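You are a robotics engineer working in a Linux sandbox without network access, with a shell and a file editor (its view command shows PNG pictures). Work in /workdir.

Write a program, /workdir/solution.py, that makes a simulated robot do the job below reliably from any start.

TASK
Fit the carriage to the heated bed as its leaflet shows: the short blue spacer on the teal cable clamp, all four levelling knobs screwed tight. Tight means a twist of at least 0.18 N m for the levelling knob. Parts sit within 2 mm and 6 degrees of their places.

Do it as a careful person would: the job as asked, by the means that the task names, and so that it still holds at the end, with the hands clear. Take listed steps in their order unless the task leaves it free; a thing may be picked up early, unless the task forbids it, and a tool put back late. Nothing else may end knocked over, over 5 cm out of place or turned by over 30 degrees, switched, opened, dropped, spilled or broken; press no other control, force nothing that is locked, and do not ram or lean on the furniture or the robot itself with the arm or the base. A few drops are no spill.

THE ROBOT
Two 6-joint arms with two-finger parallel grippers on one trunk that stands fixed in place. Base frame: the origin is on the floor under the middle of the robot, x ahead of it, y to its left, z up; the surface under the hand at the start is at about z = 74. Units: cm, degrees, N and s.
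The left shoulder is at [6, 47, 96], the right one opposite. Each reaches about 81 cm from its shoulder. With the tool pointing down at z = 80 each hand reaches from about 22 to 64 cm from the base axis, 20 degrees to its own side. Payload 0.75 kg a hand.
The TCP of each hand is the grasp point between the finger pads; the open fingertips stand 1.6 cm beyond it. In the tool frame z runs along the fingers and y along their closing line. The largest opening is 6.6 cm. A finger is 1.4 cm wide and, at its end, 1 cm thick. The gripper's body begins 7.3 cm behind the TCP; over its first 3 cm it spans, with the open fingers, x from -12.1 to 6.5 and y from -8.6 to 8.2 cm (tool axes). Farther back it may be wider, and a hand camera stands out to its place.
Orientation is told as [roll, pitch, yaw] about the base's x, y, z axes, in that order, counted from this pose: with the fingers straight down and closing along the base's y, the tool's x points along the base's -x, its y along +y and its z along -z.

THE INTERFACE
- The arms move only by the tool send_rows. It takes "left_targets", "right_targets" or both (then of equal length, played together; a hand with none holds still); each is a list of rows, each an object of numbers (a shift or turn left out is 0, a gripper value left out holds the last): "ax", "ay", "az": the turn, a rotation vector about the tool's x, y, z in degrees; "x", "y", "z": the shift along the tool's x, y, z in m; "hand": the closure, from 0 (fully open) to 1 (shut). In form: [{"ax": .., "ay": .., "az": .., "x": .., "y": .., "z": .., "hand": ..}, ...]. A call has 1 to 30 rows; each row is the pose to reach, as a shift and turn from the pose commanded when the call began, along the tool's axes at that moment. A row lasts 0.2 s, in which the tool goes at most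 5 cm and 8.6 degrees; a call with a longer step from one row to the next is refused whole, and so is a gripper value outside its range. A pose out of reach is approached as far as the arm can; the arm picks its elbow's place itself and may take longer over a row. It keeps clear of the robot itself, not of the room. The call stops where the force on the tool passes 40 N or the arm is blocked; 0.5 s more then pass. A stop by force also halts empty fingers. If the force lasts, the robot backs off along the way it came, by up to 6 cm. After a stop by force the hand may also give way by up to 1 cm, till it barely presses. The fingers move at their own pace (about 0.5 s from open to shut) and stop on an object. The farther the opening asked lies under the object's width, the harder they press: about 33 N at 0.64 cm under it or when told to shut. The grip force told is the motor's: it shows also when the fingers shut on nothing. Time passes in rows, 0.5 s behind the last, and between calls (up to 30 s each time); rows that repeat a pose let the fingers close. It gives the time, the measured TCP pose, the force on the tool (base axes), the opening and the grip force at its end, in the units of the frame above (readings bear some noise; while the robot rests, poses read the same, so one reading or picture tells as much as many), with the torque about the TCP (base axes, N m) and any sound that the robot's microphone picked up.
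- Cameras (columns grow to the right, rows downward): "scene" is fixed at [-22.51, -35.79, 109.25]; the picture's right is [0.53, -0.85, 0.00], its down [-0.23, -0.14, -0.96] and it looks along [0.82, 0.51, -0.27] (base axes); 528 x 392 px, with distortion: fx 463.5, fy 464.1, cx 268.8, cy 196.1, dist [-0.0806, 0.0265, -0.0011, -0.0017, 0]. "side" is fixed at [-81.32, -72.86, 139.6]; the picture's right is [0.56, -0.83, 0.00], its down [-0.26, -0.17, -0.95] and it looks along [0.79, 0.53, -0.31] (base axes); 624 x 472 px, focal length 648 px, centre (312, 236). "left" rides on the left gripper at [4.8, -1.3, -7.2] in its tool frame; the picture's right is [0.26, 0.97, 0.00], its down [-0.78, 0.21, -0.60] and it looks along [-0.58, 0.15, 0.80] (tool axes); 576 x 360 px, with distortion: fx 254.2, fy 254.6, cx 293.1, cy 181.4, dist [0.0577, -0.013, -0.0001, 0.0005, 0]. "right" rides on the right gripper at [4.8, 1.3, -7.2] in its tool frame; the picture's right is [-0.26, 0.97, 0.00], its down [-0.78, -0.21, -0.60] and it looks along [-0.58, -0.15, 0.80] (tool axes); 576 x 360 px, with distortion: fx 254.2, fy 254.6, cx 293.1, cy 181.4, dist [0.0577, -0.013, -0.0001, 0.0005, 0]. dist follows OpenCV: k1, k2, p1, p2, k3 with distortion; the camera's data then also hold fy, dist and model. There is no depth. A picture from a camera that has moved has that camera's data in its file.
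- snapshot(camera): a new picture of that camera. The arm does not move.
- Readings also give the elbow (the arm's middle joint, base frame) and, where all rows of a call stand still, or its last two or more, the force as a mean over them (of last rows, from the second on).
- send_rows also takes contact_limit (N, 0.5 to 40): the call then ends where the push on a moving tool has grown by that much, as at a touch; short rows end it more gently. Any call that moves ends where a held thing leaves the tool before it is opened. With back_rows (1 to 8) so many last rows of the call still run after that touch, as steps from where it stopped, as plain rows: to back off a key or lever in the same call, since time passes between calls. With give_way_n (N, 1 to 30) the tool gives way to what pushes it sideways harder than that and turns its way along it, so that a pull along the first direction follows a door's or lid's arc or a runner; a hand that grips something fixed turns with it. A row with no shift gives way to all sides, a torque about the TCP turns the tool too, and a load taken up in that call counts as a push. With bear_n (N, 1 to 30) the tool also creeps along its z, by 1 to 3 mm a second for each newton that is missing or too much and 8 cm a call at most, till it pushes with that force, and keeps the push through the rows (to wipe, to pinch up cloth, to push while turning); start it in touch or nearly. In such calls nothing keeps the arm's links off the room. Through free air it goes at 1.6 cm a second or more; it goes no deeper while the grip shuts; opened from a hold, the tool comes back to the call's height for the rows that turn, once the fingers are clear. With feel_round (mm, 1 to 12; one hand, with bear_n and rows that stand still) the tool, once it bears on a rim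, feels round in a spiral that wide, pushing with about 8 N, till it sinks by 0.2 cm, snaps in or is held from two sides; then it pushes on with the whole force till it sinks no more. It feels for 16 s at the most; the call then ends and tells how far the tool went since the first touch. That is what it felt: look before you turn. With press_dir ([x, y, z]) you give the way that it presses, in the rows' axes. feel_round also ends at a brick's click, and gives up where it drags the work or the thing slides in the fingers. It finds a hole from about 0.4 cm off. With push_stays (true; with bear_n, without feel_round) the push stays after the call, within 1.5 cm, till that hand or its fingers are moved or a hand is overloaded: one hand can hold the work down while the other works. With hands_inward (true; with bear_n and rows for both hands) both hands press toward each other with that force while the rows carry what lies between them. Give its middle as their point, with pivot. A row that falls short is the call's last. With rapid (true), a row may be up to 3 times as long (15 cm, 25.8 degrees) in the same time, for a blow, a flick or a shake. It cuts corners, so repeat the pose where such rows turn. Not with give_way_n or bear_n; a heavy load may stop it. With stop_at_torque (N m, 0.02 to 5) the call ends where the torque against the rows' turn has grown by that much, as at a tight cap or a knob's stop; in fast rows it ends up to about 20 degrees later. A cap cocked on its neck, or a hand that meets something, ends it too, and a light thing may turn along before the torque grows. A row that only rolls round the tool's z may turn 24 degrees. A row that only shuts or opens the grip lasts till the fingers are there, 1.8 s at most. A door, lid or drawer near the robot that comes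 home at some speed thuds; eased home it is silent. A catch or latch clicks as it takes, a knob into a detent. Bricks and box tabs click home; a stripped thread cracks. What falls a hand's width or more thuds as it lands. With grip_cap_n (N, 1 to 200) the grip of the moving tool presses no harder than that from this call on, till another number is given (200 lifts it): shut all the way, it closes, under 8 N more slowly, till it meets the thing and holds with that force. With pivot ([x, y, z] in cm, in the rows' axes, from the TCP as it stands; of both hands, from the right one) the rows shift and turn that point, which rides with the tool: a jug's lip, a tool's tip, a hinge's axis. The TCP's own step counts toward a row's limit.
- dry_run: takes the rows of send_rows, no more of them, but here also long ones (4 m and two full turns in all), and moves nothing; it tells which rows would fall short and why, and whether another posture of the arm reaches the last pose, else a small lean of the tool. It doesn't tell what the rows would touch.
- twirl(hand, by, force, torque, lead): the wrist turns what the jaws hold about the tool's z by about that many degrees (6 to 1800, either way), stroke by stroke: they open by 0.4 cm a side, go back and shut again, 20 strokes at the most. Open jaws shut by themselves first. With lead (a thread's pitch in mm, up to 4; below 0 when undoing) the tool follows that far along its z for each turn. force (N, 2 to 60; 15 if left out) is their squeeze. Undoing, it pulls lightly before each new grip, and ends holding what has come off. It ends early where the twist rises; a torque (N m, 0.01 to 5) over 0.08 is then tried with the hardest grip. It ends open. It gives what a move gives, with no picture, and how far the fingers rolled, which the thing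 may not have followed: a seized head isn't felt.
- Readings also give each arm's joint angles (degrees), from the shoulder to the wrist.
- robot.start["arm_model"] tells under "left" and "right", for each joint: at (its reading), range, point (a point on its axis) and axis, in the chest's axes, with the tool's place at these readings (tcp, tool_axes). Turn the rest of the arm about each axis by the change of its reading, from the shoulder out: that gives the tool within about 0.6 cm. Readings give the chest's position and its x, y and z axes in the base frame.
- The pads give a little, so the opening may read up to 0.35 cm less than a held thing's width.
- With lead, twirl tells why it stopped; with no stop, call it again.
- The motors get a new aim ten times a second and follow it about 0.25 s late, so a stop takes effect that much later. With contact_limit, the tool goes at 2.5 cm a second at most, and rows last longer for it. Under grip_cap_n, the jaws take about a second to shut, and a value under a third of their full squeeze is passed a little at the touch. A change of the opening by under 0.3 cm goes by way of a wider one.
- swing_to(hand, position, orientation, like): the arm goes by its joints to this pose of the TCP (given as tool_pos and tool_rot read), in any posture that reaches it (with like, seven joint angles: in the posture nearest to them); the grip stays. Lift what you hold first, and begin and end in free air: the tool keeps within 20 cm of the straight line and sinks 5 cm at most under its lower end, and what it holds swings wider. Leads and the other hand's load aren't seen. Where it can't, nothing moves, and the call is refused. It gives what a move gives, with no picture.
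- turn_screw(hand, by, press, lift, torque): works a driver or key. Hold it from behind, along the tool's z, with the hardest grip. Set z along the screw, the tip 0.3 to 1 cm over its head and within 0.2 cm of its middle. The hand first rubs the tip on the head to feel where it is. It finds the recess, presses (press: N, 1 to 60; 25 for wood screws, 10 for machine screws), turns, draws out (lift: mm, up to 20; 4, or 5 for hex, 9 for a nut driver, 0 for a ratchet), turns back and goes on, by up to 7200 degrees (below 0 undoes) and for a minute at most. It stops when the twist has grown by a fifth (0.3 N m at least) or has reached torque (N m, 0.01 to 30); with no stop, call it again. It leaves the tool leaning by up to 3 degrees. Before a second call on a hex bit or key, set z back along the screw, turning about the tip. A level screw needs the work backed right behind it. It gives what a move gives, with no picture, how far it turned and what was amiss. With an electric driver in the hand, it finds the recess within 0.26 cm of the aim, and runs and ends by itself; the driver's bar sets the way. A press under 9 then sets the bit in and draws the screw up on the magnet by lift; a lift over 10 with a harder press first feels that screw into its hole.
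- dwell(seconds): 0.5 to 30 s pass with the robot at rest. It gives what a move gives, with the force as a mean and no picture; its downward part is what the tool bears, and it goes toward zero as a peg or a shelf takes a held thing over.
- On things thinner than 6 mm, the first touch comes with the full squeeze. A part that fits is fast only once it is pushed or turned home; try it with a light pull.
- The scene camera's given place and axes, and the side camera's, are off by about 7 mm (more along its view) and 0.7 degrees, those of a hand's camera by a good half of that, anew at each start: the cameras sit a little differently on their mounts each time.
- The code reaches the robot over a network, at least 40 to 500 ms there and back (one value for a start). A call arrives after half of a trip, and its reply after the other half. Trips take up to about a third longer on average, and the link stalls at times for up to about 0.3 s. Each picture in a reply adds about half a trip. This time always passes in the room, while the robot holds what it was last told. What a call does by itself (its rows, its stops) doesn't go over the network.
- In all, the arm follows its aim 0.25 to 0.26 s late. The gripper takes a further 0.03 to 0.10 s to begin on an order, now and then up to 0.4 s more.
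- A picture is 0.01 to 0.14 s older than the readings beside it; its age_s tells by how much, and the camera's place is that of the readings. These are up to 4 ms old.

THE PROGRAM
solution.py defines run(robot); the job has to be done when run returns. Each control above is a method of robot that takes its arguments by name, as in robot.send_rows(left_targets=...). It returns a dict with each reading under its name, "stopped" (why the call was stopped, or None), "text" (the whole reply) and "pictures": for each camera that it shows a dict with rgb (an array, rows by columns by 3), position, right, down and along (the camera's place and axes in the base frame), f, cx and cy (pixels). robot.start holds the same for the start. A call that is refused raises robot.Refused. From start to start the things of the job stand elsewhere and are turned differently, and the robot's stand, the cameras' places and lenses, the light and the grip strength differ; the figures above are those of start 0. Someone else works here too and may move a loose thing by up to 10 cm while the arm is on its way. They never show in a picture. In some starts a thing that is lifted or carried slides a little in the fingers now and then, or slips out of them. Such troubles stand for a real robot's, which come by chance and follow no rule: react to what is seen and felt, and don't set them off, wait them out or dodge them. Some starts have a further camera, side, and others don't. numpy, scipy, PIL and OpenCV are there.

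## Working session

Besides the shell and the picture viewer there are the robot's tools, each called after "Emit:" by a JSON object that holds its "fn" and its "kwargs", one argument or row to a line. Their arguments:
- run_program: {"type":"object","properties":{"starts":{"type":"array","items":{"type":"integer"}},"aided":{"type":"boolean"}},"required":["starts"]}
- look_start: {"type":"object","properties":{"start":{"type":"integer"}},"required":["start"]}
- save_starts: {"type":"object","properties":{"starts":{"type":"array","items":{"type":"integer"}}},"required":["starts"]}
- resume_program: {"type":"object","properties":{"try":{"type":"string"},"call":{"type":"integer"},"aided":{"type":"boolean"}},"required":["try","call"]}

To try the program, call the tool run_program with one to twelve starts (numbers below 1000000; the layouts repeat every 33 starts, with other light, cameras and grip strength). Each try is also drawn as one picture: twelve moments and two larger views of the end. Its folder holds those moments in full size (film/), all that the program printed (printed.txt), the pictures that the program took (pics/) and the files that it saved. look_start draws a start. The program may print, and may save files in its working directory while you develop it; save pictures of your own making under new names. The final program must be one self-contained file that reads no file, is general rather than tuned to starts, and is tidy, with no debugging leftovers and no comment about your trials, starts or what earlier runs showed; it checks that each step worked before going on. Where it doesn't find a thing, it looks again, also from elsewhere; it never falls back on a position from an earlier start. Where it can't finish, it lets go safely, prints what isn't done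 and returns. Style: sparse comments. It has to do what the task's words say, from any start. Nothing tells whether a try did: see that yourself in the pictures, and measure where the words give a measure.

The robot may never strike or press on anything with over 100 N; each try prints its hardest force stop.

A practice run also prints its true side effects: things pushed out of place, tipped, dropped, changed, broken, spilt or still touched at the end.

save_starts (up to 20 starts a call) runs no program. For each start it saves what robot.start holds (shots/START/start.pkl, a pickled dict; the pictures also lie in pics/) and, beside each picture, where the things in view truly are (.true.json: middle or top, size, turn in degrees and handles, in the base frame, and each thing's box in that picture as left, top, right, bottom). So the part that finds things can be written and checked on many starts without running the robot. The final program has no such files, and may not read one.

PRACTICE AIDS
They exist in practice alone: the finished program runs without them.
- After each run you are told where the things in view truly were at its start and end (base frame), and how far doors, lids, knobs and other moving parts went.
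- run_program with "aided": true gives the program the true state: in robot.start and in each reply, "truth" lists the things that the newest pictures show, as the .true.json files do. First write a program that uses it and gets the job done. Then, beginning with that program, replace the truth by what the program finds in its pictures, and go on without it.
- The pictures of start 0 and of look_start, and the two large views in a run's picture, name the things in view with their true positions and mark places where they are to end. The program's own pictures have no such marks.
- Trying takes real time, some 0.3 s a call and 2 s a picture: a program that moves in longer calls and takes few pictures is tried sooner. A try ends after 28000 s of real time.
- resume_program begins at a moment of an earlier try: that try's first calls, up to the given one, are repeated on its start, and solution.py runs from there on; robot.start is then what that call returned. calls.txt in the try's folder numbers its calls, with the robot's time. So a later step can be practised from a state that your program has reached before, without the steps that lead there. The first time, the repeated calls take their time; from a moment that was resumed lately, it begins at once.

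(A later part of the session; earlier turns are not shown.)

```bash
cd /workdir; ls; ls dev src runs; cat src/a_geom.py src/b_view.py
```

```text
dev
pics
runs
shots
solution.py
src
start0
tmp
dev:
ana.py
build.py
common.py
exp1.py
exp2.py
exp3.py
exp4.py
exp5.py
exp6.py
exp7.py
exp8.py
exp9.py
lib0.py
log.py
mont.py
replay.py
sol.py

runs:
003_start0
004_start0
005_start0
006_start0
007_start0
008_start0
008_start7
009_start0
010_start0
011_start0
012_start0
013_start0
014_start0
015_start1
015_start2
015_start3
015_start4

src:
a_geom.py
b_view.py
c_models.py
c_parts.py
d_arm.py
e_rig.py
"""Fit the carriage to the heated bed: spacers, carriage, levelling knobs.

Lengths are in cm. Poses are 4x4 matrices; a twist is a shift followed by a
rotation vector in radians. The heated bed is the yardstick: each picture of it
refines both its place and the joint errors of the arm that took the picture.
"""
import cv2
import numpy as np
from scipy.spatial.transform import Rotation

DEG = np.pi / 180
UP = np.array([0.0, 0.0, 1.0])
TOOL_DOWN = np.diag([-1.0, 1.0, -1.0])


# ---------------------------------------------------------------- geometry

def norm(v):
    return np.linalg.norm(v, axis=-1)


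def unit(v):
    v = np.asarray(v, float)
    return v / np.maximum(norm(v), 1e-9)[..., None]


def wrap(angle, period=360.0):
    return (angle + period / 2) % period - period / 2


def heading(v):
    return np.arctan2(v[1], v[0]) / DEG


def level(angle):
    return np.array([np.cos(angle * DEG), np.sin(angle * DEG), 0.0])


def turn(axis, degrees):
    return Rotation.from_rotvec(unit(axis) * degrees * DEG).as_matrix()


def swing(a, b):
    """The smallest rotation that takes direction a to direction b."""
    return turn(np.cross(a, b), between(a, b))


def between(a, b):
    return np.arctan2(norm(np.cross(a, b)), np.dot(a, b)) / DEG


def pose(position=(0, 0, 0), rotation=None):
    T = np.eye(4)
    T[:3, 3] = position
    if rotation is not None:
        u, _, v = np.linalg.svd(rotation)
        T[:3, :3] = u @ v
    return T


def upright(position, yaw):
    """A tool pose with the fingers down; the hand's camera faces along `yaw`."""
    return pose(position, turn(UP, yaw) @ TOOL_DOWN)


def inverse(T):
    return np.linalg.inv(T)


def carry(T, points):
    return np.asarray(points, float) @ T[:3, :3].T + T[:3, 3]


def shifted(T, shift):
    return pose(shift) @ T


def from_twist(x):
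    return pose(x[:3], Rotation.from_rotvec(x[3:]).as_matrix())


def to_twist(T):
    return np.r_[T[:3, 3], Rotation.from_matrix(T[:3, :3]).as_rotvec()]


def difference(goal, now):
    """Shift and turn from one pose to another, in base axes."""
    spin = Rotation.from_matrix(goal[:3, :3] @ now[:3, :3].T).as_rotvec()
    return np.r_[goal[:3, 3] - now[:3, 3], spin]


def spread(shift, degrees):
    """Covariance of a twist from its standard deviations."""
    return np.diag(np.r_[np.ones(3) * shift, np.ones(3) * degrees * DEG] ** 2)


def ramp(x, low, high):
    return np.clip((x - low) / (high - low), 0, 1)


# ---------------------------------------------------------------- pictures

def sample(image, uv):
    flat = np.clip(uv.reshape(-1, 2), -1e4, 1e4).astype(np.float32)
    grid = np.r_[flat, np.zeros((512 - len(flat) % 512, 2), np.float32)].reshape(-1, 512, 2)
    out = cv2.remap(image, grid, None, cv2.INTER_LINEAR, borderMode=cv2.BORDER_REPLICATE)
    depth = image.shape[2:]
    return out.reshape((-1,) + depth)[:len(flat)].reshape(uv.shape[:-1] + depth)


def shares(rgb):
    return np.moveaxis(rgb / (rgb.sum(-1, keepdims=True) + 30), -1, 0)


class View:
    """One picture. Points are given in the camera's own frame."""

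    def __init__(self, picture, gains=1.0):
        self.rgb = (picture["rgb"] * np.float32(gains)).astype(np.float32)
        self.shape = self.rgb.shape[:2]
        self.focal = np.array([picture["f"], picture.get("fy", picture["f"])])
        self.centre = np.array([picture["cx"], picture["cy"]])
        self.dist = np.array(picture.get("dist", np.zeros(5)), float)
        axes = np.c_[picture["right"], picture["down"], picture["along"]]
        self.told = pose(picture["position"], axes)
        self.camera = self.told
        self.uncover()

    def uncover(self):
        self.free = np.zeros(self.shape, np.float32)
        self.free[3:-3, 3:-3] = 1

    def project(self, points):
        xy = np.clip(points[..., :2] / np.maximum(points[..., 2:], 0.1), -1.6, 1.6)
        x, y = xy[..., 0], xy[..., 1]
        k1, k2, p1, p2, k3 = self.dist
        r = x * x + y * y
        g = 1 + r * (k1 + r * (k2 + r * k3))
        u = x * g + 2 * p1 * x * y + p2 * (r + 2 * x * x)
        v = y * g + 2 * p2 * x * y + p1 * (r + 2 * y * y)
        return np.stack([u, v], -1) * self.focal + self.centre

    def rays(self, uv):
        flat = ((np.reshape(uv, (-1, 2)) - self.centre) / self.focal)[:, None]
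        xy = cv2.undistortPoints(flat, np.eye(3), self.dist)[:, 0]
        return np.c_[xy, np.ones(len(xy))]

    def on_level(self, uv, height):
        """Base-frame points where the pixels' rays meet a level plane."""
        rays = self.rays(uv) @ self.camera[:3, :3].T
        eye = self.camera[:3, 3]
        return eye + rays * ((height - eye[2]) / np.minimum(rays[:, 2], -1e-3))[:, None]

    def pixels(self, points):
        return self.project(carry(inverse(self.camera), points))

    def sees(self, uv):
        return sample(self.free, uv) > 0.99

    def hide(self, points, margin):
        hull = cv2.convexHull(self.project(points).round().astype(np.int32))
        cv2.fillConvexPoly(self.free, hull, 0)
        cv2.polylines(self.free, [hull], True, 0, 2 * margin)

    def hide_fingers(self, hand, gap):
        for hull in finger_hulls(gap):
            self.hide(carry(hand, hull), 3)


class Edges:
    """Sample points on a thing's edges: place, direction and the way out."""

    def __init__(self, points, along, out, test):
        self.points = np.asarray(points, float)
        self.along = np.broadcast_to(np.asarray(along, float), self.points.shape)
        self.out = np.broadcast_to(np.asarray(out, float), self.points.shape)
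        self.test = test

    def only(self, keep):
        return Edges(self.points[keep], self.along[keep], self.out[keep], self.test)

    def drawn(self, view, T):
        uv = view.project(carry(T, self.points))
        tangent = unit(view.project(carry(T, self.points + 0.01 * self.along)) - uv)
        normal = tangent[:, ::-1] * [1, -1]
        out = view.project(carry(T, self.points + 0.01 * self.out)) - uv
        return uv, normal * np.where((out * normal).sum(1) < 0, -1, 1)[:, None]

    def measure(self, view, T, reach):
        """Points in view, the pixels found for them, their normals and which were found."""
        uv, normal = self.drawn(view, T)
        seen = view.sees(uv)
        uv, normal = uv[seen], normal[seen]
        steps = np.arange(-reach - 3, reach + 3.01, 0.5)
        line = uv[:, None] + steps[:, None] * normal[:, None]
        across = (normal[:, ::-1] * [1, -1])[:, None]
        colour = sum(sample(view.rgb, line + s * across) for s in (-1, 0, 1)) / 3
        slope = norm(colour[:, 7:-5] - colour[:, 5:-7])
        score = slope * self.test(colour[:, 1:-11], colour[:, 11:-1])
        score[:, 1:-1] *= (slope[:, 1:-1] >= slope[:, 2:]) & (slope[:, 1:-1] >= slope[:, :-2])
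        score *= np.exp(-0.7 * (steps[6:-6] / reach) ** 2)
        i, k = np.arange(len(uv)), score[:, 1:-1].argmax(1) + 1
        a, b, c = slope[i, k - 1], slope[i, k], slope[i, k + 1]
        offset = steps[k + 6] + 0.25 * np.clip((a - c) / np.minimum(a - 2 * b + c, -1e-6), -1, 1)
        found = uv + offset[:, None] * normal
        return self.points[seen], found, normal, (score[i, k] > 2.5) & view.sees(found)


def segment(a, b, out, test, step):
    a, b = np.array(a, float), np.array(b, float)
    count = max(2, int(norm(b - a) / step))
    share = (np.arange(count)[:, None] + 1) / (count + 1)
    return Edges(a + share * (b - a), unit(b - a), out, test)


def circle(centre, radius, test, count, inward=False):
    a = (np.arange(count) + 0.5) * 2 * np.pi / count
    out = np.c_[np.cos(a), np.sin(a), 0 * a]
    return Edges(centre + radius * out, np.cross(UP, out), -out if inward else out, test)


def rectangle(x0, x1, y0, y1, z, test, step):
    corners = np.array([[x0, y0, z], [x1, y0, z], [x1, y1, z], [x0, y1, z]], float)
    return joined([segment(a, b, np.cross(unit(b - a), UP), test, step)
                   for a, b in zip(corners, np.roll(corners, -1, 0))])


def joined(edges):
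    fields = [np.concatenate([getattr(e, f) for e in edges]) for f in ("points", "along", "out")]
    return Edges(*fields, edges[0].test)


def facing(edges, eye):
    return ((eye - edges.points) * edges.out).sum(1) > 0


def outline(edges, eye, depth):
    """Top edges of a slab, moved to its foot where the side shows."""
    drop = np.outer(facing(edges, eye) * depth, UP)
    return Edges(edges.points - drop, edges.along, edges.out, edges.test)


class Fit:
    """Pose of a thing in one or more views, fitted to the edges of its model.

    `model(eye, reach)` lists the edges to be seen from `eye`; `looks` pairs each
    view with the pose of the working frame in its camera; `doubt` is the
    covariance of the guess, as a twist in the thing's frame.
    """

    def __init__(self, looks, model, guess, doubt, reaches):
        prior = np.linalg.inv(doubt)
        self.twist = np.zeros(6)
        for reach in reaches:
            marks = []
            for view, frame in looks:
                T = frame @ guess @ from_twist(self.twist)
                found = [e.measure(view, T, reach) for e in model(inverse(T)[:3, 3], reach)]
                marks.append([np.concatenate(field) for field in zip(*found)])
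            for _ in range(4):
                rows = [self._linearise(view, frame @ guess, *mark)
                        for (view, frame), mark in zip(looks, marks)]
                slope, error, good = (np.concatenate(field) for field in zip(*rows))
                soft = 0.25 * reach
                weight = good / (1 + (error / soft) ** 2) / max(1.0, soft) ** 2
                total = prior + slope.T @ (slope * weight[:, None])
                self.twist += np.linalg.solve(total, slope.T @ (weight * error) - prior @ self.twist)
        self.pose = guess @ from_twist(self.twist)
        self.doubt = np.linalg.inv(total)
        self.marks = marks
        self.hits = int((good & (np.abs(error) < 1.0)).sum())
        self.share = self.hits / max(1, len(error))

    def _linearise(self, view, T, points, found, normal, good):
        def across(twist):
            return (view.project(carry(T @ from_twist(twist), points)) * normal).sum(1)

        now = across(self.twist)
        slope = np.stack([across(self.twist + d) - now for d in 1e-4 * np.eye(6)], 1) / 1e-4
        return slope, (found * normal).sum(1) - now, good
```

```bash
cd /workdir; cat src/c_models.py src/c_parts.py
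```

```text
# ---------------------------------------------------------------- the fingers

TIP, TIP_X = 1.6, 0.39


def darker(inside, outside):
    return ramp(outside.sum(-1) - inside.sum(-1), 15, 60)


def finger_edges(gap):
    edges = []
    for side in (-1, 1):
        front, back = (np.array([TIP_X + x, side * gap / 2, TIP]) for x in (0.53, -0.53))
        edges += [segment(front, back, (0, -side, 0.3), darker, 0.17),
                  segment(front, front + (0.59, side * 1.34, -3), (1, 0, 1), darker, 0.25),
                  segment(back, back + (-0.8, side * 0.15, -3), (-1, -side, 0), darker, 0.25)]
    return joined(edges)


def finger_hulls(gap):
    point = [(x, 0, TIP) for x in (-0.14, 0.92)] + [(x, y, -3.9) for x in (-1.7, 2.0) for y in (0, 2.5)]
    root = [(x, y, z) for x, z in ((2.45, -3.4), (-2.2, -3.4), (2.9, -6.0), (-2.2, -7.0)) for y in (0.0, 2.6)]
    return [(np.array(part) + (0, gap / 2, 0)) * (1, side, 1) for part in (point, root) for side in (-1, 1)]


def nominal_mount(sign):
    axes = [[0.256 * sign, 0.9665, 0], [-0.776, 0.2055 * sign, -0.5965], [-0.5765, 0.153 * sign, 0.8025]]
    return pose((4.8, -1.3 * sign, -7.2), np.transpose(axes))


# ---------------------------------------------------------------- the heated bed

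PLATE_HALF = 9.01
SCREWS = np.array([[6, 7.2, 0], [6, -7.2, 0], [-6, -7.2, 0], [-6, 7.2, 0]])
SCREW_TOP, CLAMP_TOP = 2.85, 0.6
TRACE_PITCH = 0.7231


def plate_test(inside, outside):
    (ri, gi, bi), (ro, go, bo) = shares(inside), shares(outside)
    plain = ramp(np.abs(ri - gi), 0.07, 0.04) * ramp(np.abs(ro - go), 0.1, 0.06)
    return plain * ramp((ro - bo) - (ri - bi), 0.015, 0.045)


def patch_test(inside, outside):
    (ri, _, bi), (ro, _, bo) = shares(inside), shares(outside)
    return ramp((ri - bi) - (ro - bo), 0.04, 0.1) * ramp(ro - bo, 0.15, 0.08)


def clamp_test(inside, outside):
    (ri, gi, _), (ro, go, _) = shares(inside), shares(outside)
    return ramp(gi - ri, 0.04, 0.09) * np.maximum(ramp(go - ro, 0.1, 0.05), darker(outside, inside))


def plug_test(inside, outside):
    (ri, gi, bi), (ro, go, bo) = shares(inside), shares(outside)
    yellow = ramp(gi - bi, 0.12, 0.2) * ramp(ri - gi, 0.16, 0.1) * ramp(ri - gi, -0.05, -0.02)
    return yellow * np.maximum(ramp(np.minimum(ro, go) - bo, 0.18, 0.12), darker(outside, inside))


class Traces(Edges):
    """The heater's bright tracks, measured by the phase of their pattern."""

    def measure(self, view, T, reach):
        phase = np.linspace(-2 * np.pi, 2 * np.pi, 24, endpoint=False) + np.pi / 12
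        step = self.out[:, None] * (phase * TRACE_PITCH / (2 * np.pi))[:, None]
        line = view.project(carry(T, self.points[:, None] + step))
        seen = view.sees(line).all(1) & (norm(line[:, 0] - line[:, -1]) > 13)
        points, out = self.points[seen], self.out[seen]
        strip = points[:, None] + step[seen]
        grey = sum(sample(view.rgb, view.project(carry(T, strip + s * self.along[seen][:, None]))).mean(-1)
                   for s in (-0.2, -0.1, 0, 0.1, 0.2)) / 5
        basis = np.c_[np.cos(phase), np.sin(phase), phase ** 0, phase, phase ** 2]
        terms = grey @ np.linalg.pinv(basis).T
        size, rest = np.hypot(terms[:, 0], terms[:, 1]), (grey - terms @ basis.T).std(1)
        shift = np.arctan2(terms[:, 1], terms[:, 0]) * TRACE_PITCH / (2 * np.pi)
        found = view.project(carry(T, points + out * shift[:, None]))
        normal = self.only(seen).drawn(view, T)[1]
        return points, found, normal, (size > 1.5) & (size > 1.8 * rest) & (size < 30)


def unhidden(edges, eye, covers):
    """Drops points whose line of sight passes through (height, test) covers."""
    keep = np.ones(len(edges.points), bool)
    for height, covered in covers:
        rise = (height - edges.points[:, 2:]) / np.maximum(eye[2] - edges.points[:, 2:], 0.1)
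        keep &= ~(covered((edges.points + rise * (eye - edges.points))[:, :2]) & (rise[:, 0] > 0.01))
    return type(edges)(edges.points[keep], edges.along[keep], edges.out[keep], edges.test)


def box_cover(x0, x1, y0, y1):
    return lambda p: (p[:, 0] > x0) & (p[:, 0] < x1) & (p[:, 1] > y0) & (p[:, 1] < y1)


def disc_cover(centre, radius):
    return lambda p: norm(p - centre[:2]) < radius


def bed_model(covers=()):
    plate = rectangle(-PLATE_HALF, PLATE_HALF, -PLATE_HALF, PLATE_HALF, 0, plate_test, 0.35)
    blocks = [rectangle(-0.9, 0.9, -1.2, 1.2, 0.02, patch_test, 0.25),
              rectangle(4.8, 9.8, 6.01, 8.39, CLAMP_TOP, clamp_test, 0.25),
              rectangle(8.2, 9.75, 6.3, 8.1, 1.42, plug_test, 0.25)]
    blocks[1] = blocks[1].only(blocks[1].points[:, 0] < 8)
    grid = np.array([[x, -7.62 + k * TRACE_PITCH, 0] for k in range(1, 21) for x in np.arange(-6.4, 7.3, 0.8)])
    grid = grid[(np.abs(grid[:, 0]) > 1.3) | (np.abs(grid[:, 1]) > 2.1)]
    traces = Traces(grid, (1, 0, 0), (0, 1, 0), None)
    clamp = [(z, box_cover(4.5, 10.1, 5.7, 8.7)) for z in (0.2, CLAMP_TOP)]
    covers = list(covers) + [(1.4, box_cover(8, 10, 6.1, 8.3))]

    def model(eye, reach):
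        sharp = ((eye - plate.points) * plate.out).sum(1) < (0.25 if reach < 5 else 5) * eye[2]
        low = [outline(plate.only(sharp), eye, 0.1)] + [traces] * (reach < 3)
        return [unhidden(e, eye, covers + clamp) for e in low] + [unhidden(e, eye, covers) for e in blocks]

    return model




# ---------------------------------------------------------------- spacers and knobs

class Kind:
    """A round part. Its frame sits at its middle, with z along its bore."""

    def __init__(self, name, radius, height, hue, hue_width):
        self.name, self.radius, self.height = name, radius, height
        self.hue, self.hue_width = hue, hue_width

    def tint(self, rgb):
        hsv = cv2.cvtColor(np.float32(rgb).reshape(-1, 1, 3), cv2.COLOR_RGB2HSV) if rgb.size else rgb
        hue, saturation, value = np.moveaxis(hsv.reshape(rgb.shape), -1, 0)
        near = ramp(np.abs(wrap(hue - self.hue)), self.hue_width + 3, self.hue_width)
        return near * ramp(saturation, 0.42, 0.52) * ramp(value, 25, 45)

    def outer_test(self, inside, outside):
        return self.tint(inside) * (1 - self.tint(outside))

    def face_test(self, inside, outside):
        return self.tint(inside) * np.maximum(1 - self.tint(outside), darker(outside, inside))

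    def bore_test(self, inside, outside):
        return self.tint(inside) * darker(outside, inside)

    def sides(self, eye, radius, top, foot):
        spread_angle = np.arccos(min(1, radius / max(norm(eye[:2]), 1e-6))) / DEG
        outs = [level(heading(eye) + s * spread_angle) for s in (-1, 1)]
        return [segment(radius * o + top * UP, radius * o + foot * UP, o, self.outer_test, 0.2)
                for o in outs if spread_angle > 65]

    def model(self, eye, reach):
        top = np.copysign(self.height / 2, eye[2])
        rim, foot = (circle(z * UP, self.radius, self.outer_test, 36) for z in (top, -top))
        end_on = np.sign(abs(eye[2]) - abs(top))
        edges = [rim.only(facing(rim, eye) != (end_on > 0)), foot.only(facing(foot, eye))]
        if abs(eye[2]) > 0.5 * norm(eye) and reach < 5:
            edges.append(circle(top * UP, 0.26, self.bore_test, 16, inward=True))
        return edges + self.sides(eye, self.radius, top, -top)


class Knob(Kind):
    TEETH = 14

    def teeth(self, radius, phase):
        angles = (np.arange(self.TEETH)[:, None] + phase + (-0.09, 0.09)).ravel() * 360 / self.TEETH
        out = np.array([level(a) for a in angles])
        return Edges(radius * out + self.height / 2 * UP, np.cross(UP, out), out, self.face_test)

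    def flanks(self):
        sides = np.tile([-1, 1], self.TEETH)
        out = np.array([level(a) for a in (np.arange(2 * self.TEETH) // 2 + 0.25 * sides) * 360 / self.TEETH])
        ahead = np.cross(UP, out) * sides[:, None]
        return Edges(1.9 * out + self.height / 2 * UP, out - 0.7 * ahead, ahead + 0.7 * out, self.face_test)

    def ring_test(self, inside, outside):
        return self.tint(inside) * (1 - self.tint(outside))

    def model(self, eye, reach):
        top = self.height / 2
        if reach > 3:
            rim, foot = (circle(z * UP, r, self.outer_test, 42) for z, r in ((top, 1.9), (top - 1.1, 1.95)))
            return [rim.only(~facing(rim, eye)), foot.only(facing(foot, eye)),
                    circle(top * UP, 0.41, self.ring_test, 12, inward=True)]
        return [self.teeth(2.0, 0), self.teeth(1.8, 0.5), self.flanks(),
                circle(top * UP, 0.41, self.ring_test, 20, inward=True)]


TALL = Kind("tall spacer", 0.775, 1.8, 20.5, 5.5)
SHORT = Kind("short spacer", 0.775, 1.2, 210, 15)
KNOB = Knob("levelling knob", 2.0, 1.5, 2, 10)


# ---------------------------------------------------------------- the carriage

ARM_HALF, SPINE_HALF, CARRIAGE_THICK = 1.1, 2.5, 0.3
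BLOCK = np.array([2.15, 1.38, 1.8])


def metal_test(inside, outside):
    (ri, _, bi), (ro, _, bo) = shares(inside), shares(outside)
    plain = ramp(np.abs(ri - bi), 0.075, 0.05) * ramp(inside.sum(-1), 150, 220)
    return plain * np.maximum(ramp((ro - bo) - (ri - bi), 0.015, 0.04), darker(outside, inside))


def block_test(inside, outside):
    return darker(inside, outside) * ramp(inside.sum(-1), 380, 300)


def carriage_cover(margin):
    def covered(p):
        x, y = np.abs(p.T)
        arm = np.hypot(x - 6, np.maximum(y - 7.2, 0)) < ARM_HALF + margin
        return arm | ((x < 6) & (y < SPINE_HALF + margin))
    return covered


def carriage_model(covers=()):
    """The carriage's frame lies on its plate's top; x runs along the spine."""
    lines, holes = [], []
    for screw in SCREWS:
        sx, sy, _ = flip = np.sign(screw)
        lines += [segment(flip * a, flip * b, flip * out, metal_test, 0.35) for a, b, out in (
            ((6 + ARM_HALF, 0, 0), (6 + ARM_HALF, 7.2, 0), (1, 0, 0)),
            ((6 - ARM_HALF, SPINE_HALF + 0.5, 0), (6 - ARM_HALF, 7.2, 0), (-1, 0, 0)),
            ((0, SPINE_HALF, 0), (5.5 - ARM_HALF, SPINE_HALF, 0), (0, 1, 0)))]
        end = circle(screw, ARM_HALF, metal_test, 20)
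        lines.append(end.only(end.out[:, 1] * sy > 0))
        holes.append(circle(screw, 0.22, metal_test, 8, inward=True))
    plate, holes = joined(lines), joined(holes)
    block = rectangle(-BLOCK[0], BLOCK[0], -BLOCK[1], BLOCK[1], BLOCK[2], block_test, 0.3)
    behind = [(z, box_cover(-2.45, 2.45, -1.65, 1.65)) for z in np.array([0.3, 0.6, 1]) * BLOCK[2]] + list(covers)

    def model(eye, reach):
        low = [plate] + [holes] * (reach < 3 and not covers)
        return [unhidden(e, eye, behind) for e in low] + [outline(block, eye, BLOCK[2])]

    return model
```

```bash
cd /workdir; cat src/d_arm.py src/e_rig.py
```

```text
# ---------------------------------------------------------------- the arms

FULL_GAP = 6.6
JOINTS = [0, 1, 3, 4, 5, 6]
JOINT_TOLERANCE = np.array([0.025, 0.03, 0.04, 0.05, 0.05, 0.15])


class Trouble(Exception):
    """A step did not go as intended."""


class Chain:
    """Kinematics of one arm; joint angles are in degrees."""

    def __init__(self, start, side):
        model = start["arm_model"][side]
        chest = np.array(start["chest position"])
        self.home = np.array(model["at"])[JOINTS]
        self.low, self.high = np.array(model["range"])[JOINTS].T
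        self.points = np.array(model["point"])[JOINTS] + chest
        self.axes = unit(np.array(model["axis"])[JOINTS])
        self.skews = [np.cross(np.eye(3), a) for a in self.axes]
        self.tool = pose(model["tcp"] + chest, np.transpose(model["tool_axes"]))
        self.shoulder = self.points[1]

    def links(self, q):
        frames = [np.eye(4)]
        for K, point, angle in zip(self.skews, self.points, (q - self.home) * DEG):
            step = np.eye(4)
            step[:3, :3] += np.sin(angle) * K + (1 - np.cos(angle)) * K @ K
            step[:3, 3] = point - step[:3, :3] @ point
            frames.append(frames[-1] @ step)
        return frames[1:]

    def forward(self, q):
        return self.links(q)[-1] @ self.tool

    def jacobian(self, q):
        frames = self.links(q)
        tcp = (frames[-1] @ self.tool)[:3, 3]
        axes = np.array([F[:3, :3] @ a for F, a in zip(frames, self.axes)])
        points = np.array([carry(F, p) for F, p in zip(frames, self.points)])
        return np.r_[np.cross(axes, tcp - points).T, axes.T] * DEG

    def solve(self, T, q):
        """Joint angles for a pose, starting from q; None where there are none."""
        q = np.array(q, float)
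        for _ in range(40):
            error = difference(T, self.forward(q))
            if np.abs(error).max() < 1e-5:
                q[5] = wrap(q[5])
                return q
            step = np.linalg.lstsq(self.jacobian(q), error, rcond=None)[0]
            q += step * min(1, 30 / np.abs(step[:5]).max())
            q[2] = np.clip(q[2], 3, 175)
        return None

    def posture(self, T):
        """Elbow-up joint angles for a pose; None where it is out of reach."""
        bearing = heading(T[:3, 3] - 20 * T[:3, 2] - self.shoulder)
        q = self.solve(T, [-bearing, 25, 70, 0, 80, 0])
        if q is None or q[2] < 20 or (q[:5] < self.low[:5] + 4).any() or (q[:5] > self.high[:5] - 4).any():
            return None
        return q


class Slack:
    """How far each joint's command has to lead it: a sag, plus friction either way."""

    SCATTER = np.array([0.06, 0.13, 0.2, 0.13, 0.22, 0.18])

    def __init__(self):
        self.terms = np.array([[0, 0.12], [-0.65, 1.1], [0.05, 0.4], [0, 0.08], [-0.1, 0.3], [0, 0.15]])
        self.doubt = np.array([np.diag([s, 0.6 * s]) ** 2 for s in (0.15, 0.5, 0.3, 0.2, 0.25, 0.2)])

    def lead(self, way):
        return self.terms[:, 0] + way * self.terms[:, 1]

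    def drift(self, amount):
        self.doubt += np.diag([1, 0.1]) * np.square(amount * self.SCATTER)[:, None, None]

    def learn(self, way, lead, moved):
        error = lead - self.lead(way)
        for j in np.flatnonzero(way * moved > 0.25):
            h = np.array([1, way[j]])
            gain = self.doubt[j] @ h / (h @ self.doubt[j] @ h + self.SCATTER[j] ** 2)
            self.terms[j] += gain * np.clip(error[j], -1, 1)
            self.doubt[j] -= np.outer(gain, h @ self.doubt[j])
        self.terms[:, 1] = np.clip(self.terms[:, 1], 0.03, 2.0)


def told_pose(reply, side):
    spin = Rotation.from_euler("xyz", reply[side + "_tool_rot"], degrees=True).as_matrix()
    return pose(reply[side + "_tool_pos"], spin @ TOOL_DOWN)


class Arm:
    """One arm. Goals are true poses: joint errors and slack are made up for here."""

    def __init__(self, robot, side):
        self.robot, self.side = robot, side
        self.chain = Chain(robot.start, side)
        self.slack = Slack()
        self.errors = np.zeros(6)
        self.hand = inverse(nominal_mount(1 if side == "left" else -1))  # the tool, seen from its camera
        self.gains = np.ones(3)
        self.q = self.last_seen = self.chain.home
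        self.read(robot.start)
        self.aim = told_pose(robot.start, side)
        self.aimed = self.q
        self.told_mount = inverse(self.aim) @ View(robot.start["pictures"][side]).told

    def read(self, reply):
        self.reply = reply
        self.gap = reply[self.side + "_finger_gap"]
        self.q = self.joints(told_pose(reply, self.side), np.array(reply[self.side + "_joint angles"])[JOINTS])

    def joints(self, told, near):
        q = self.chain.solve(told, near)
        return near if q is None else q

    @property
    def tool(self):
        return self.chain.forward(self.q + self.errors)

    def camera(self, q):
        return self.chain.forward(q + self.errors) @ inverse(self.hand)

    def snap(self):
        view = View(self.robot.snapshot(camera=self.side)["pictures"][self.side], self.gains)
        view.arm, view.gap = self, self.gap
        view.q = self.q = self.joints(view.told @ inverse(self.told_mount), self.q)
        view.camera = self.camera(view.q)
        view.hide_fingers(self.hand, self.gap)
        return view

    def bearing(self, point):
        return heading(point[:3] - self.chain.shoulder)

    def viewpoint(self, target, aside, back, height):
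        """An upright tool pose within reach from which the camera faces the target."""
        place = target - back * level(self.bearing(target) + aside) + height * UP
        for _ in range(40):
            T = upright(place, heading(target - place))
            if self.chain.posture(T) is not None and self.chain.posture(T)[2] > 30:
                return T
            place = place - level(self.bearing(place))
        raise Trouble(f"the {self.side} arm can't look there")

    def path(self, start, goal, step):
        """Joint angles along a straight line; the wrist rolls evenly."""
        end = self.chain.posture(goal)
        if end is None:
            raise Trouble(f"a pose is out of the {self.side} arm's reach")
        first = self.chain.forward(start)
        lean = between(first[:3, 2], goal[:3, 2])
        count = max(norm(goal[:3, 3] - first[:3, 3]), norm(difference(goal, first)[3:]) * 20,
                    abs(end[5] - start[5]) * 0.35, lean * 0.5) / step
        points, q = [], start
        for share in np.linspace(0, 1, int(count) + 2)[1:-1]:
            axis = first[:3, 2] + share * (goal[:3, 2] - first[:3, 2])
            now = self.chain.forward(q)[:3, :3]
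            place = first[:3, 3] + share * (goal[:3, 3] - first[:3, 3])
            q = self.joints(pose(place, swing(now[:, 2], axis) @ now), q).copy()
            q[5] = start[5] + share * (end[5] - start[5])
            points.append(q)
        return points + [end]

    def move(self, *goals, step=3.0, gap=None, rest=1, **options):
        """Passes through the goals along straight lines."""
        points = [self.q + self.errors]
        for goal in goals:
            points += self.path(points[-1], goal, step)
        before, held, way, aims = self.q, self.q, np.zeros(6), []
        for q in np.array(points[1:]) - self.errors:
            moving = np.abs(q - held) > JOINT_TOLERANCE
            way, held = np.where(moving, np.sign(q - held), way), np.where(moving, q, held)
            aims.append(held + self.slack.lead(way))
        self.send(aims + aims[-1:] * rest, gap, **options)
        self.slack.drift(min(0.03 * np.abs(self.q - before)[1:3].sum(), 1.0))

    def approach(self, goal, drop=1.0, free=True, gap=None):
        """Comes down on a pose with every joint's slack taken up the same way."""
        end, above = (self.chain.posture(shifted(goal, h * UP)) for h in (0, drop))
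        if end is None or above is None:
            raise Trouble(f"a pose is out of the {self.side} arm's reach")
        way = np.array([1, 1, 1, 1, -1, 1])
        above[[0, 3, 5]] = end[[0, 3, 5]]
        above[2] = min(above[2], end[2])
        back = above - way * [0.7, 0.8, 1.0, 1.3, 1.0, 1.3]
        first = back + self.slack.lead(-way)
        line = np.r_[np.linspace(back, above, 5), np.linspace(above, end, int(drop / 0.3) + 2)[1:], [end]]
        aims = np.r_[[first, first], line + self.slack.lead(way)] - self.errors
        self.send([(self.aimed + aims[0]) / 2, *aims], gap)
        if free:
            self.slack.drift(0.3)
            self.slack.learn(way, self.aimed - self.q, way)
        return difference(self.tool, goal)

    def send(self, aims, gap=None, **options):
        """Commands a run of joint angles as rows."""
        poses, q, T = [], self.aimed, self.aim
        for aim in aims:
            error = difference(self.chain.forward(aim), T)
            count = int(max(norm(error[:3]) / 4.6, norm(error[3:]) / DEG / 8)) + 1
            poses += [(p, self.chain.forward(p)) for p in np.linspace(q, aim, count + 1)[1:]]
            q, T = poses[-1]
        grip = {} if gap is None else {"hand": float(np.clip(1 - gap / FULL_GAP, 0, 1))}
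        while poses:
            batch, poses = poses[:20], poses[20:]
            twists = [to_twist(inverse(self.aim) @ T) * np.repeat([0.01, 1 / DEG], 3) for _, T in batch]
            rows = [dict(zip(("x", "y", "z", "ax", "ay", "az"), map(float, t)), **grip) for t in twists]
            self.read(self.robot.send_rows(**{self.side + "_targets": rows}, **options))
            self.aimed, self.aim = batch[-1]
            if self.reply["stopped"]:
                self.take_up()
                raise Trouble(f"the {self.side} arm was stopped: {self.reply['stopped']}")

    def take_up(self):
        """Guesses the commanded pose after the robot has changed it by itself."""
        self.aimed = self.q + self.slack.lead(0)
        self.aim = self.chain.forward(self.aimed)
        self.slack.drift(3)

    def fingers(self, gap, **options):
        self.send([self.aimed] * 3, gap, **options)
        return self.gap


# ---------------------------------------------------------------- calibration

BOARD_COLOUR = np.array([160, 145, 118])
PLATE_HEIGHT = 75.3


def grid(*axes):
    return np.stack(np.meshgrid(*axes, indexing="ij"), -1).reshape(-1, len(axes))


def fit_fingers(view, hand):
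    """Where the tool is for its camera, from the fingers' outline."""
    edges = finger_edges(view.gap)
    view.uncover()
    grey = cv2.GaussianBlur(view.rgb.mean(2), (0, 0), 0.7)
    normal = edges.drawn(view, hand)[1]
    shifts = grid(*[np.arange(-1.3, 1.31, 0.1)] * 3)
    uv = view.project(carry(hand, edges.points + shifts[:, None]))
    score = np.clip(sample(grey, uv + 2.5 * normal) - sample(grey, uv - 2.5 * normal), -10, 30).mean(1)
    guess = hand @ pose(shifts[score.argmax()])
    return Fit([(view, np.eye(4))], lambda eye, reach: [edges], guess, spread(0.5, 0.4), (5, 3, 2, 2))


def colour_gains(view, points):
    """Gains that give the board, seen at most of these points, its usual colour."""
    uv = view.pixels(points)
    colours = sample(view.rgb, uv[view.sees(uv)])
    if len(colours) < 30:
        return np.ones(3)
    red, _, blue = shares(colours)
    warm = colours[(red - blue > np.percentile(red - blue, 50)) & (red - blue < 0.25)]
    return BOARD_COLOUR / np.median(warm, axis=0)


def bed_guesses(view, around, height):
    """Likely poses of the bed: a grey square with a teal clamp in one corner."""
    red, green, blue = shares(cv2.GaussianBlur(view.rgb, (0, 0), 1.2))
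    grey = ramp(red - blue, 0.075, 0.045) * 2 - 1
    layers = np.float32(np.dstack([grey, ramp(green - red, 0.04, 0.09)]) * view.free[..., None])
    xs, ys = (c + np.arange(-36, 36, 0.5) for c in around[:2])
    uv = view.pixels(grid(xs, ys, [height]))
    ground = (sample(layers, uv) * view.sees(uv)[:, None]).reshape(len(xs), len(ys), 2)
    cells = grid(*[np.arange(-15, 15.1, 0.5)] * 2, [0])
    guesses = []
    for yaw in np.arange(-60, 61, 4):
        x, y, _ = (cells @ turn(UP, yaw)).T
        size = np.maximum(np.abs(x), np.abs(y))
        square = np.where(size < 9, np.where(size > 7.5, 1, 0.1), -1.0 * (size < 10.5))
        clamp = 12.0 * ((np.abs(x - 6.8) < 2.5) & (np.abs(y - 7.2) < 1.5))
        score = sum(cv2.filter2D(ground[..., k], -1, np.float32(kernel).reshape(61, 61), borderType=0)
                    for k, kernel in enumerate((square, clamp)))
        i, j = np.unravel_index(score.argmax(), score.shape)
        guesses.append((score[i, j], pose((xs[i], ys[j], height), turn(UP, yaw))))
    return [T for _, T in sorted(guesses, key=lambda g: -g[0])[:3]]


class Rig:
    """A Kalman filter over each arm's joint errors and camera mount, and the bed's pose."""

    def __init__(self, robot):
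        self.left, self.right = self.arms = [Arm(robot, side) for side in ("left", "right")]
        self.bed = None
        self.model = bed_model()
        self.prior = np.zeros((30, 30))
        for first in (0, 12):
            self.prior[first:first + 6, first:first + 6] = np.diag([1.0, 1.0, 1.0, 3.0, 3.0, 3.0]) ** 2
        self.prior[24:, 24:] = spread([0, 0, 0.3], [0.1, 0.1, 0])
        self.doubt = self.prior.copy()

    def first(self, arm):
        return 12 * self.arms.index(arm)

    def adjust_camera(self, view):
        """Sets the arm's colour gains and camera mount from a picture of the board."""
        arm = view.arm
        gains = colour_gains(view, grid(np.arange(36, 57), np.arange(-26, 38), [PLATE_HEIGHT]))
        arm.gains = arm.gains * gains
        view.rgb *= np.float32(gains)
        fit = fit_fingers(view, arm.hand)
        if fit.share > 0.6:
            arm.hand, i = fit.pose, self.first(arm) + 6
            self.prior[i:i + 6, i:i + 6] = self.doubt[i:i + 6, i:i + 6] = fit.doubt + spread(0.02, 0.05)
        view.hide_fingers(arm.hand, view.gap)
        view.camera = arm.camera(view.q)
        return fit.share > 0.6

    def loosen(self, shift, degrees):
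        """The bed may have slid."""
        self.doubt[24:, 24:] += spread([shift, shift, 0], [0, 0, degrees])

    def _expect(self, view):
        arm = view.arm

        def seen(x):
            tool = arm.chain.forward(view.q + arm.errors + x[:6])
            return arm.hand @ from_twist(x[6:12]) @ inverse(tool) @ self.bed @ from_twist(x[12:])

        now = seen(np.zeros(18))
        slope = np.zeros((6, 30))
        columns = np.r_[self.first(arm) + np.arange(12), 24:30]
        slope[:, columns] = np.transpose([to_twist(inverse(now) @ seen(d)) for d in 1e-4 * np.eye(18)]) / 1e-4
        return now, slope

    def refine(self, view, hits=60, share=0.7):
        """Learns from the bed in a picture; False where it is not seen as expected."""
        arm, i = view.arm, self.first(view.arm)
        wander = 0.015 + 0.003 * min(norm((view.q - arm.last_seen)[:3]), 30)
        self.doubt[i:i + 6, i:i + 6] += np.eye(6) * wander ** 2
        arm.last_seen = view.q
        now, slope = self._expect(view)
        expected = slope @ self.doubt @ slope.T + spread(0.025, 0.1)
        blur = np.sqrt(expected[0, 0] + expected[1, 1] + 100 * expected[5, 5]) * view.focal[0] / norm(now[:3, 3])
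        reaches = [r for r in (18, 12, 8, 5) if r < 3 * blur] + [4, 3, 2, 2]
        fit = self.fit = Fit([(view, np.eye(4))], self.model, now, expected, reaches)
        if fit.hits < hits or fit.share < share:
            return False
        gain = self.doubt @ slope.T @ np.linalg.inv(expected)
        change = gain @ fit.twist
        self.doubt += np.diag(0.08 * change) ** 2 - gain @ (expected - fit.doubt) @ gain.T
        for each in self.arms:
            own = change[self.first(each):][:12]
            each.errors, each.hand = each.errors + own[:6], each.hand @ from_twist(own[6:])
        self.bed = self.bed @ from_twist(change[24:])
        view.camera = arm.camera(view.q)
        return True

    def relearn(self, views):
        """Goes over the first pictures again, now that the errors are roughly known."""
        self.doubt = self.prior.copy()
        self.loosen(1, 2)
        return sum(self.refine(view) for view in views)

    def locate(self, view):
        """Searches a picture for the bed."""
        known, doubt = self.bed, self.doubt.copy()
        around = view.on_level([view.centre * (1, 0.6)], PLATE_HEIGHT)[0]
        for guess in bed_guesses(view, around, PLATE_HEIGHT if known is None else known[2, 3]):
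            self.bed = guess
            self.loosen(3, 10)
            if self.refine(view, hits=100):
                return True
            self.bed, self.doubt = known, doubt.copy()
        return False
```

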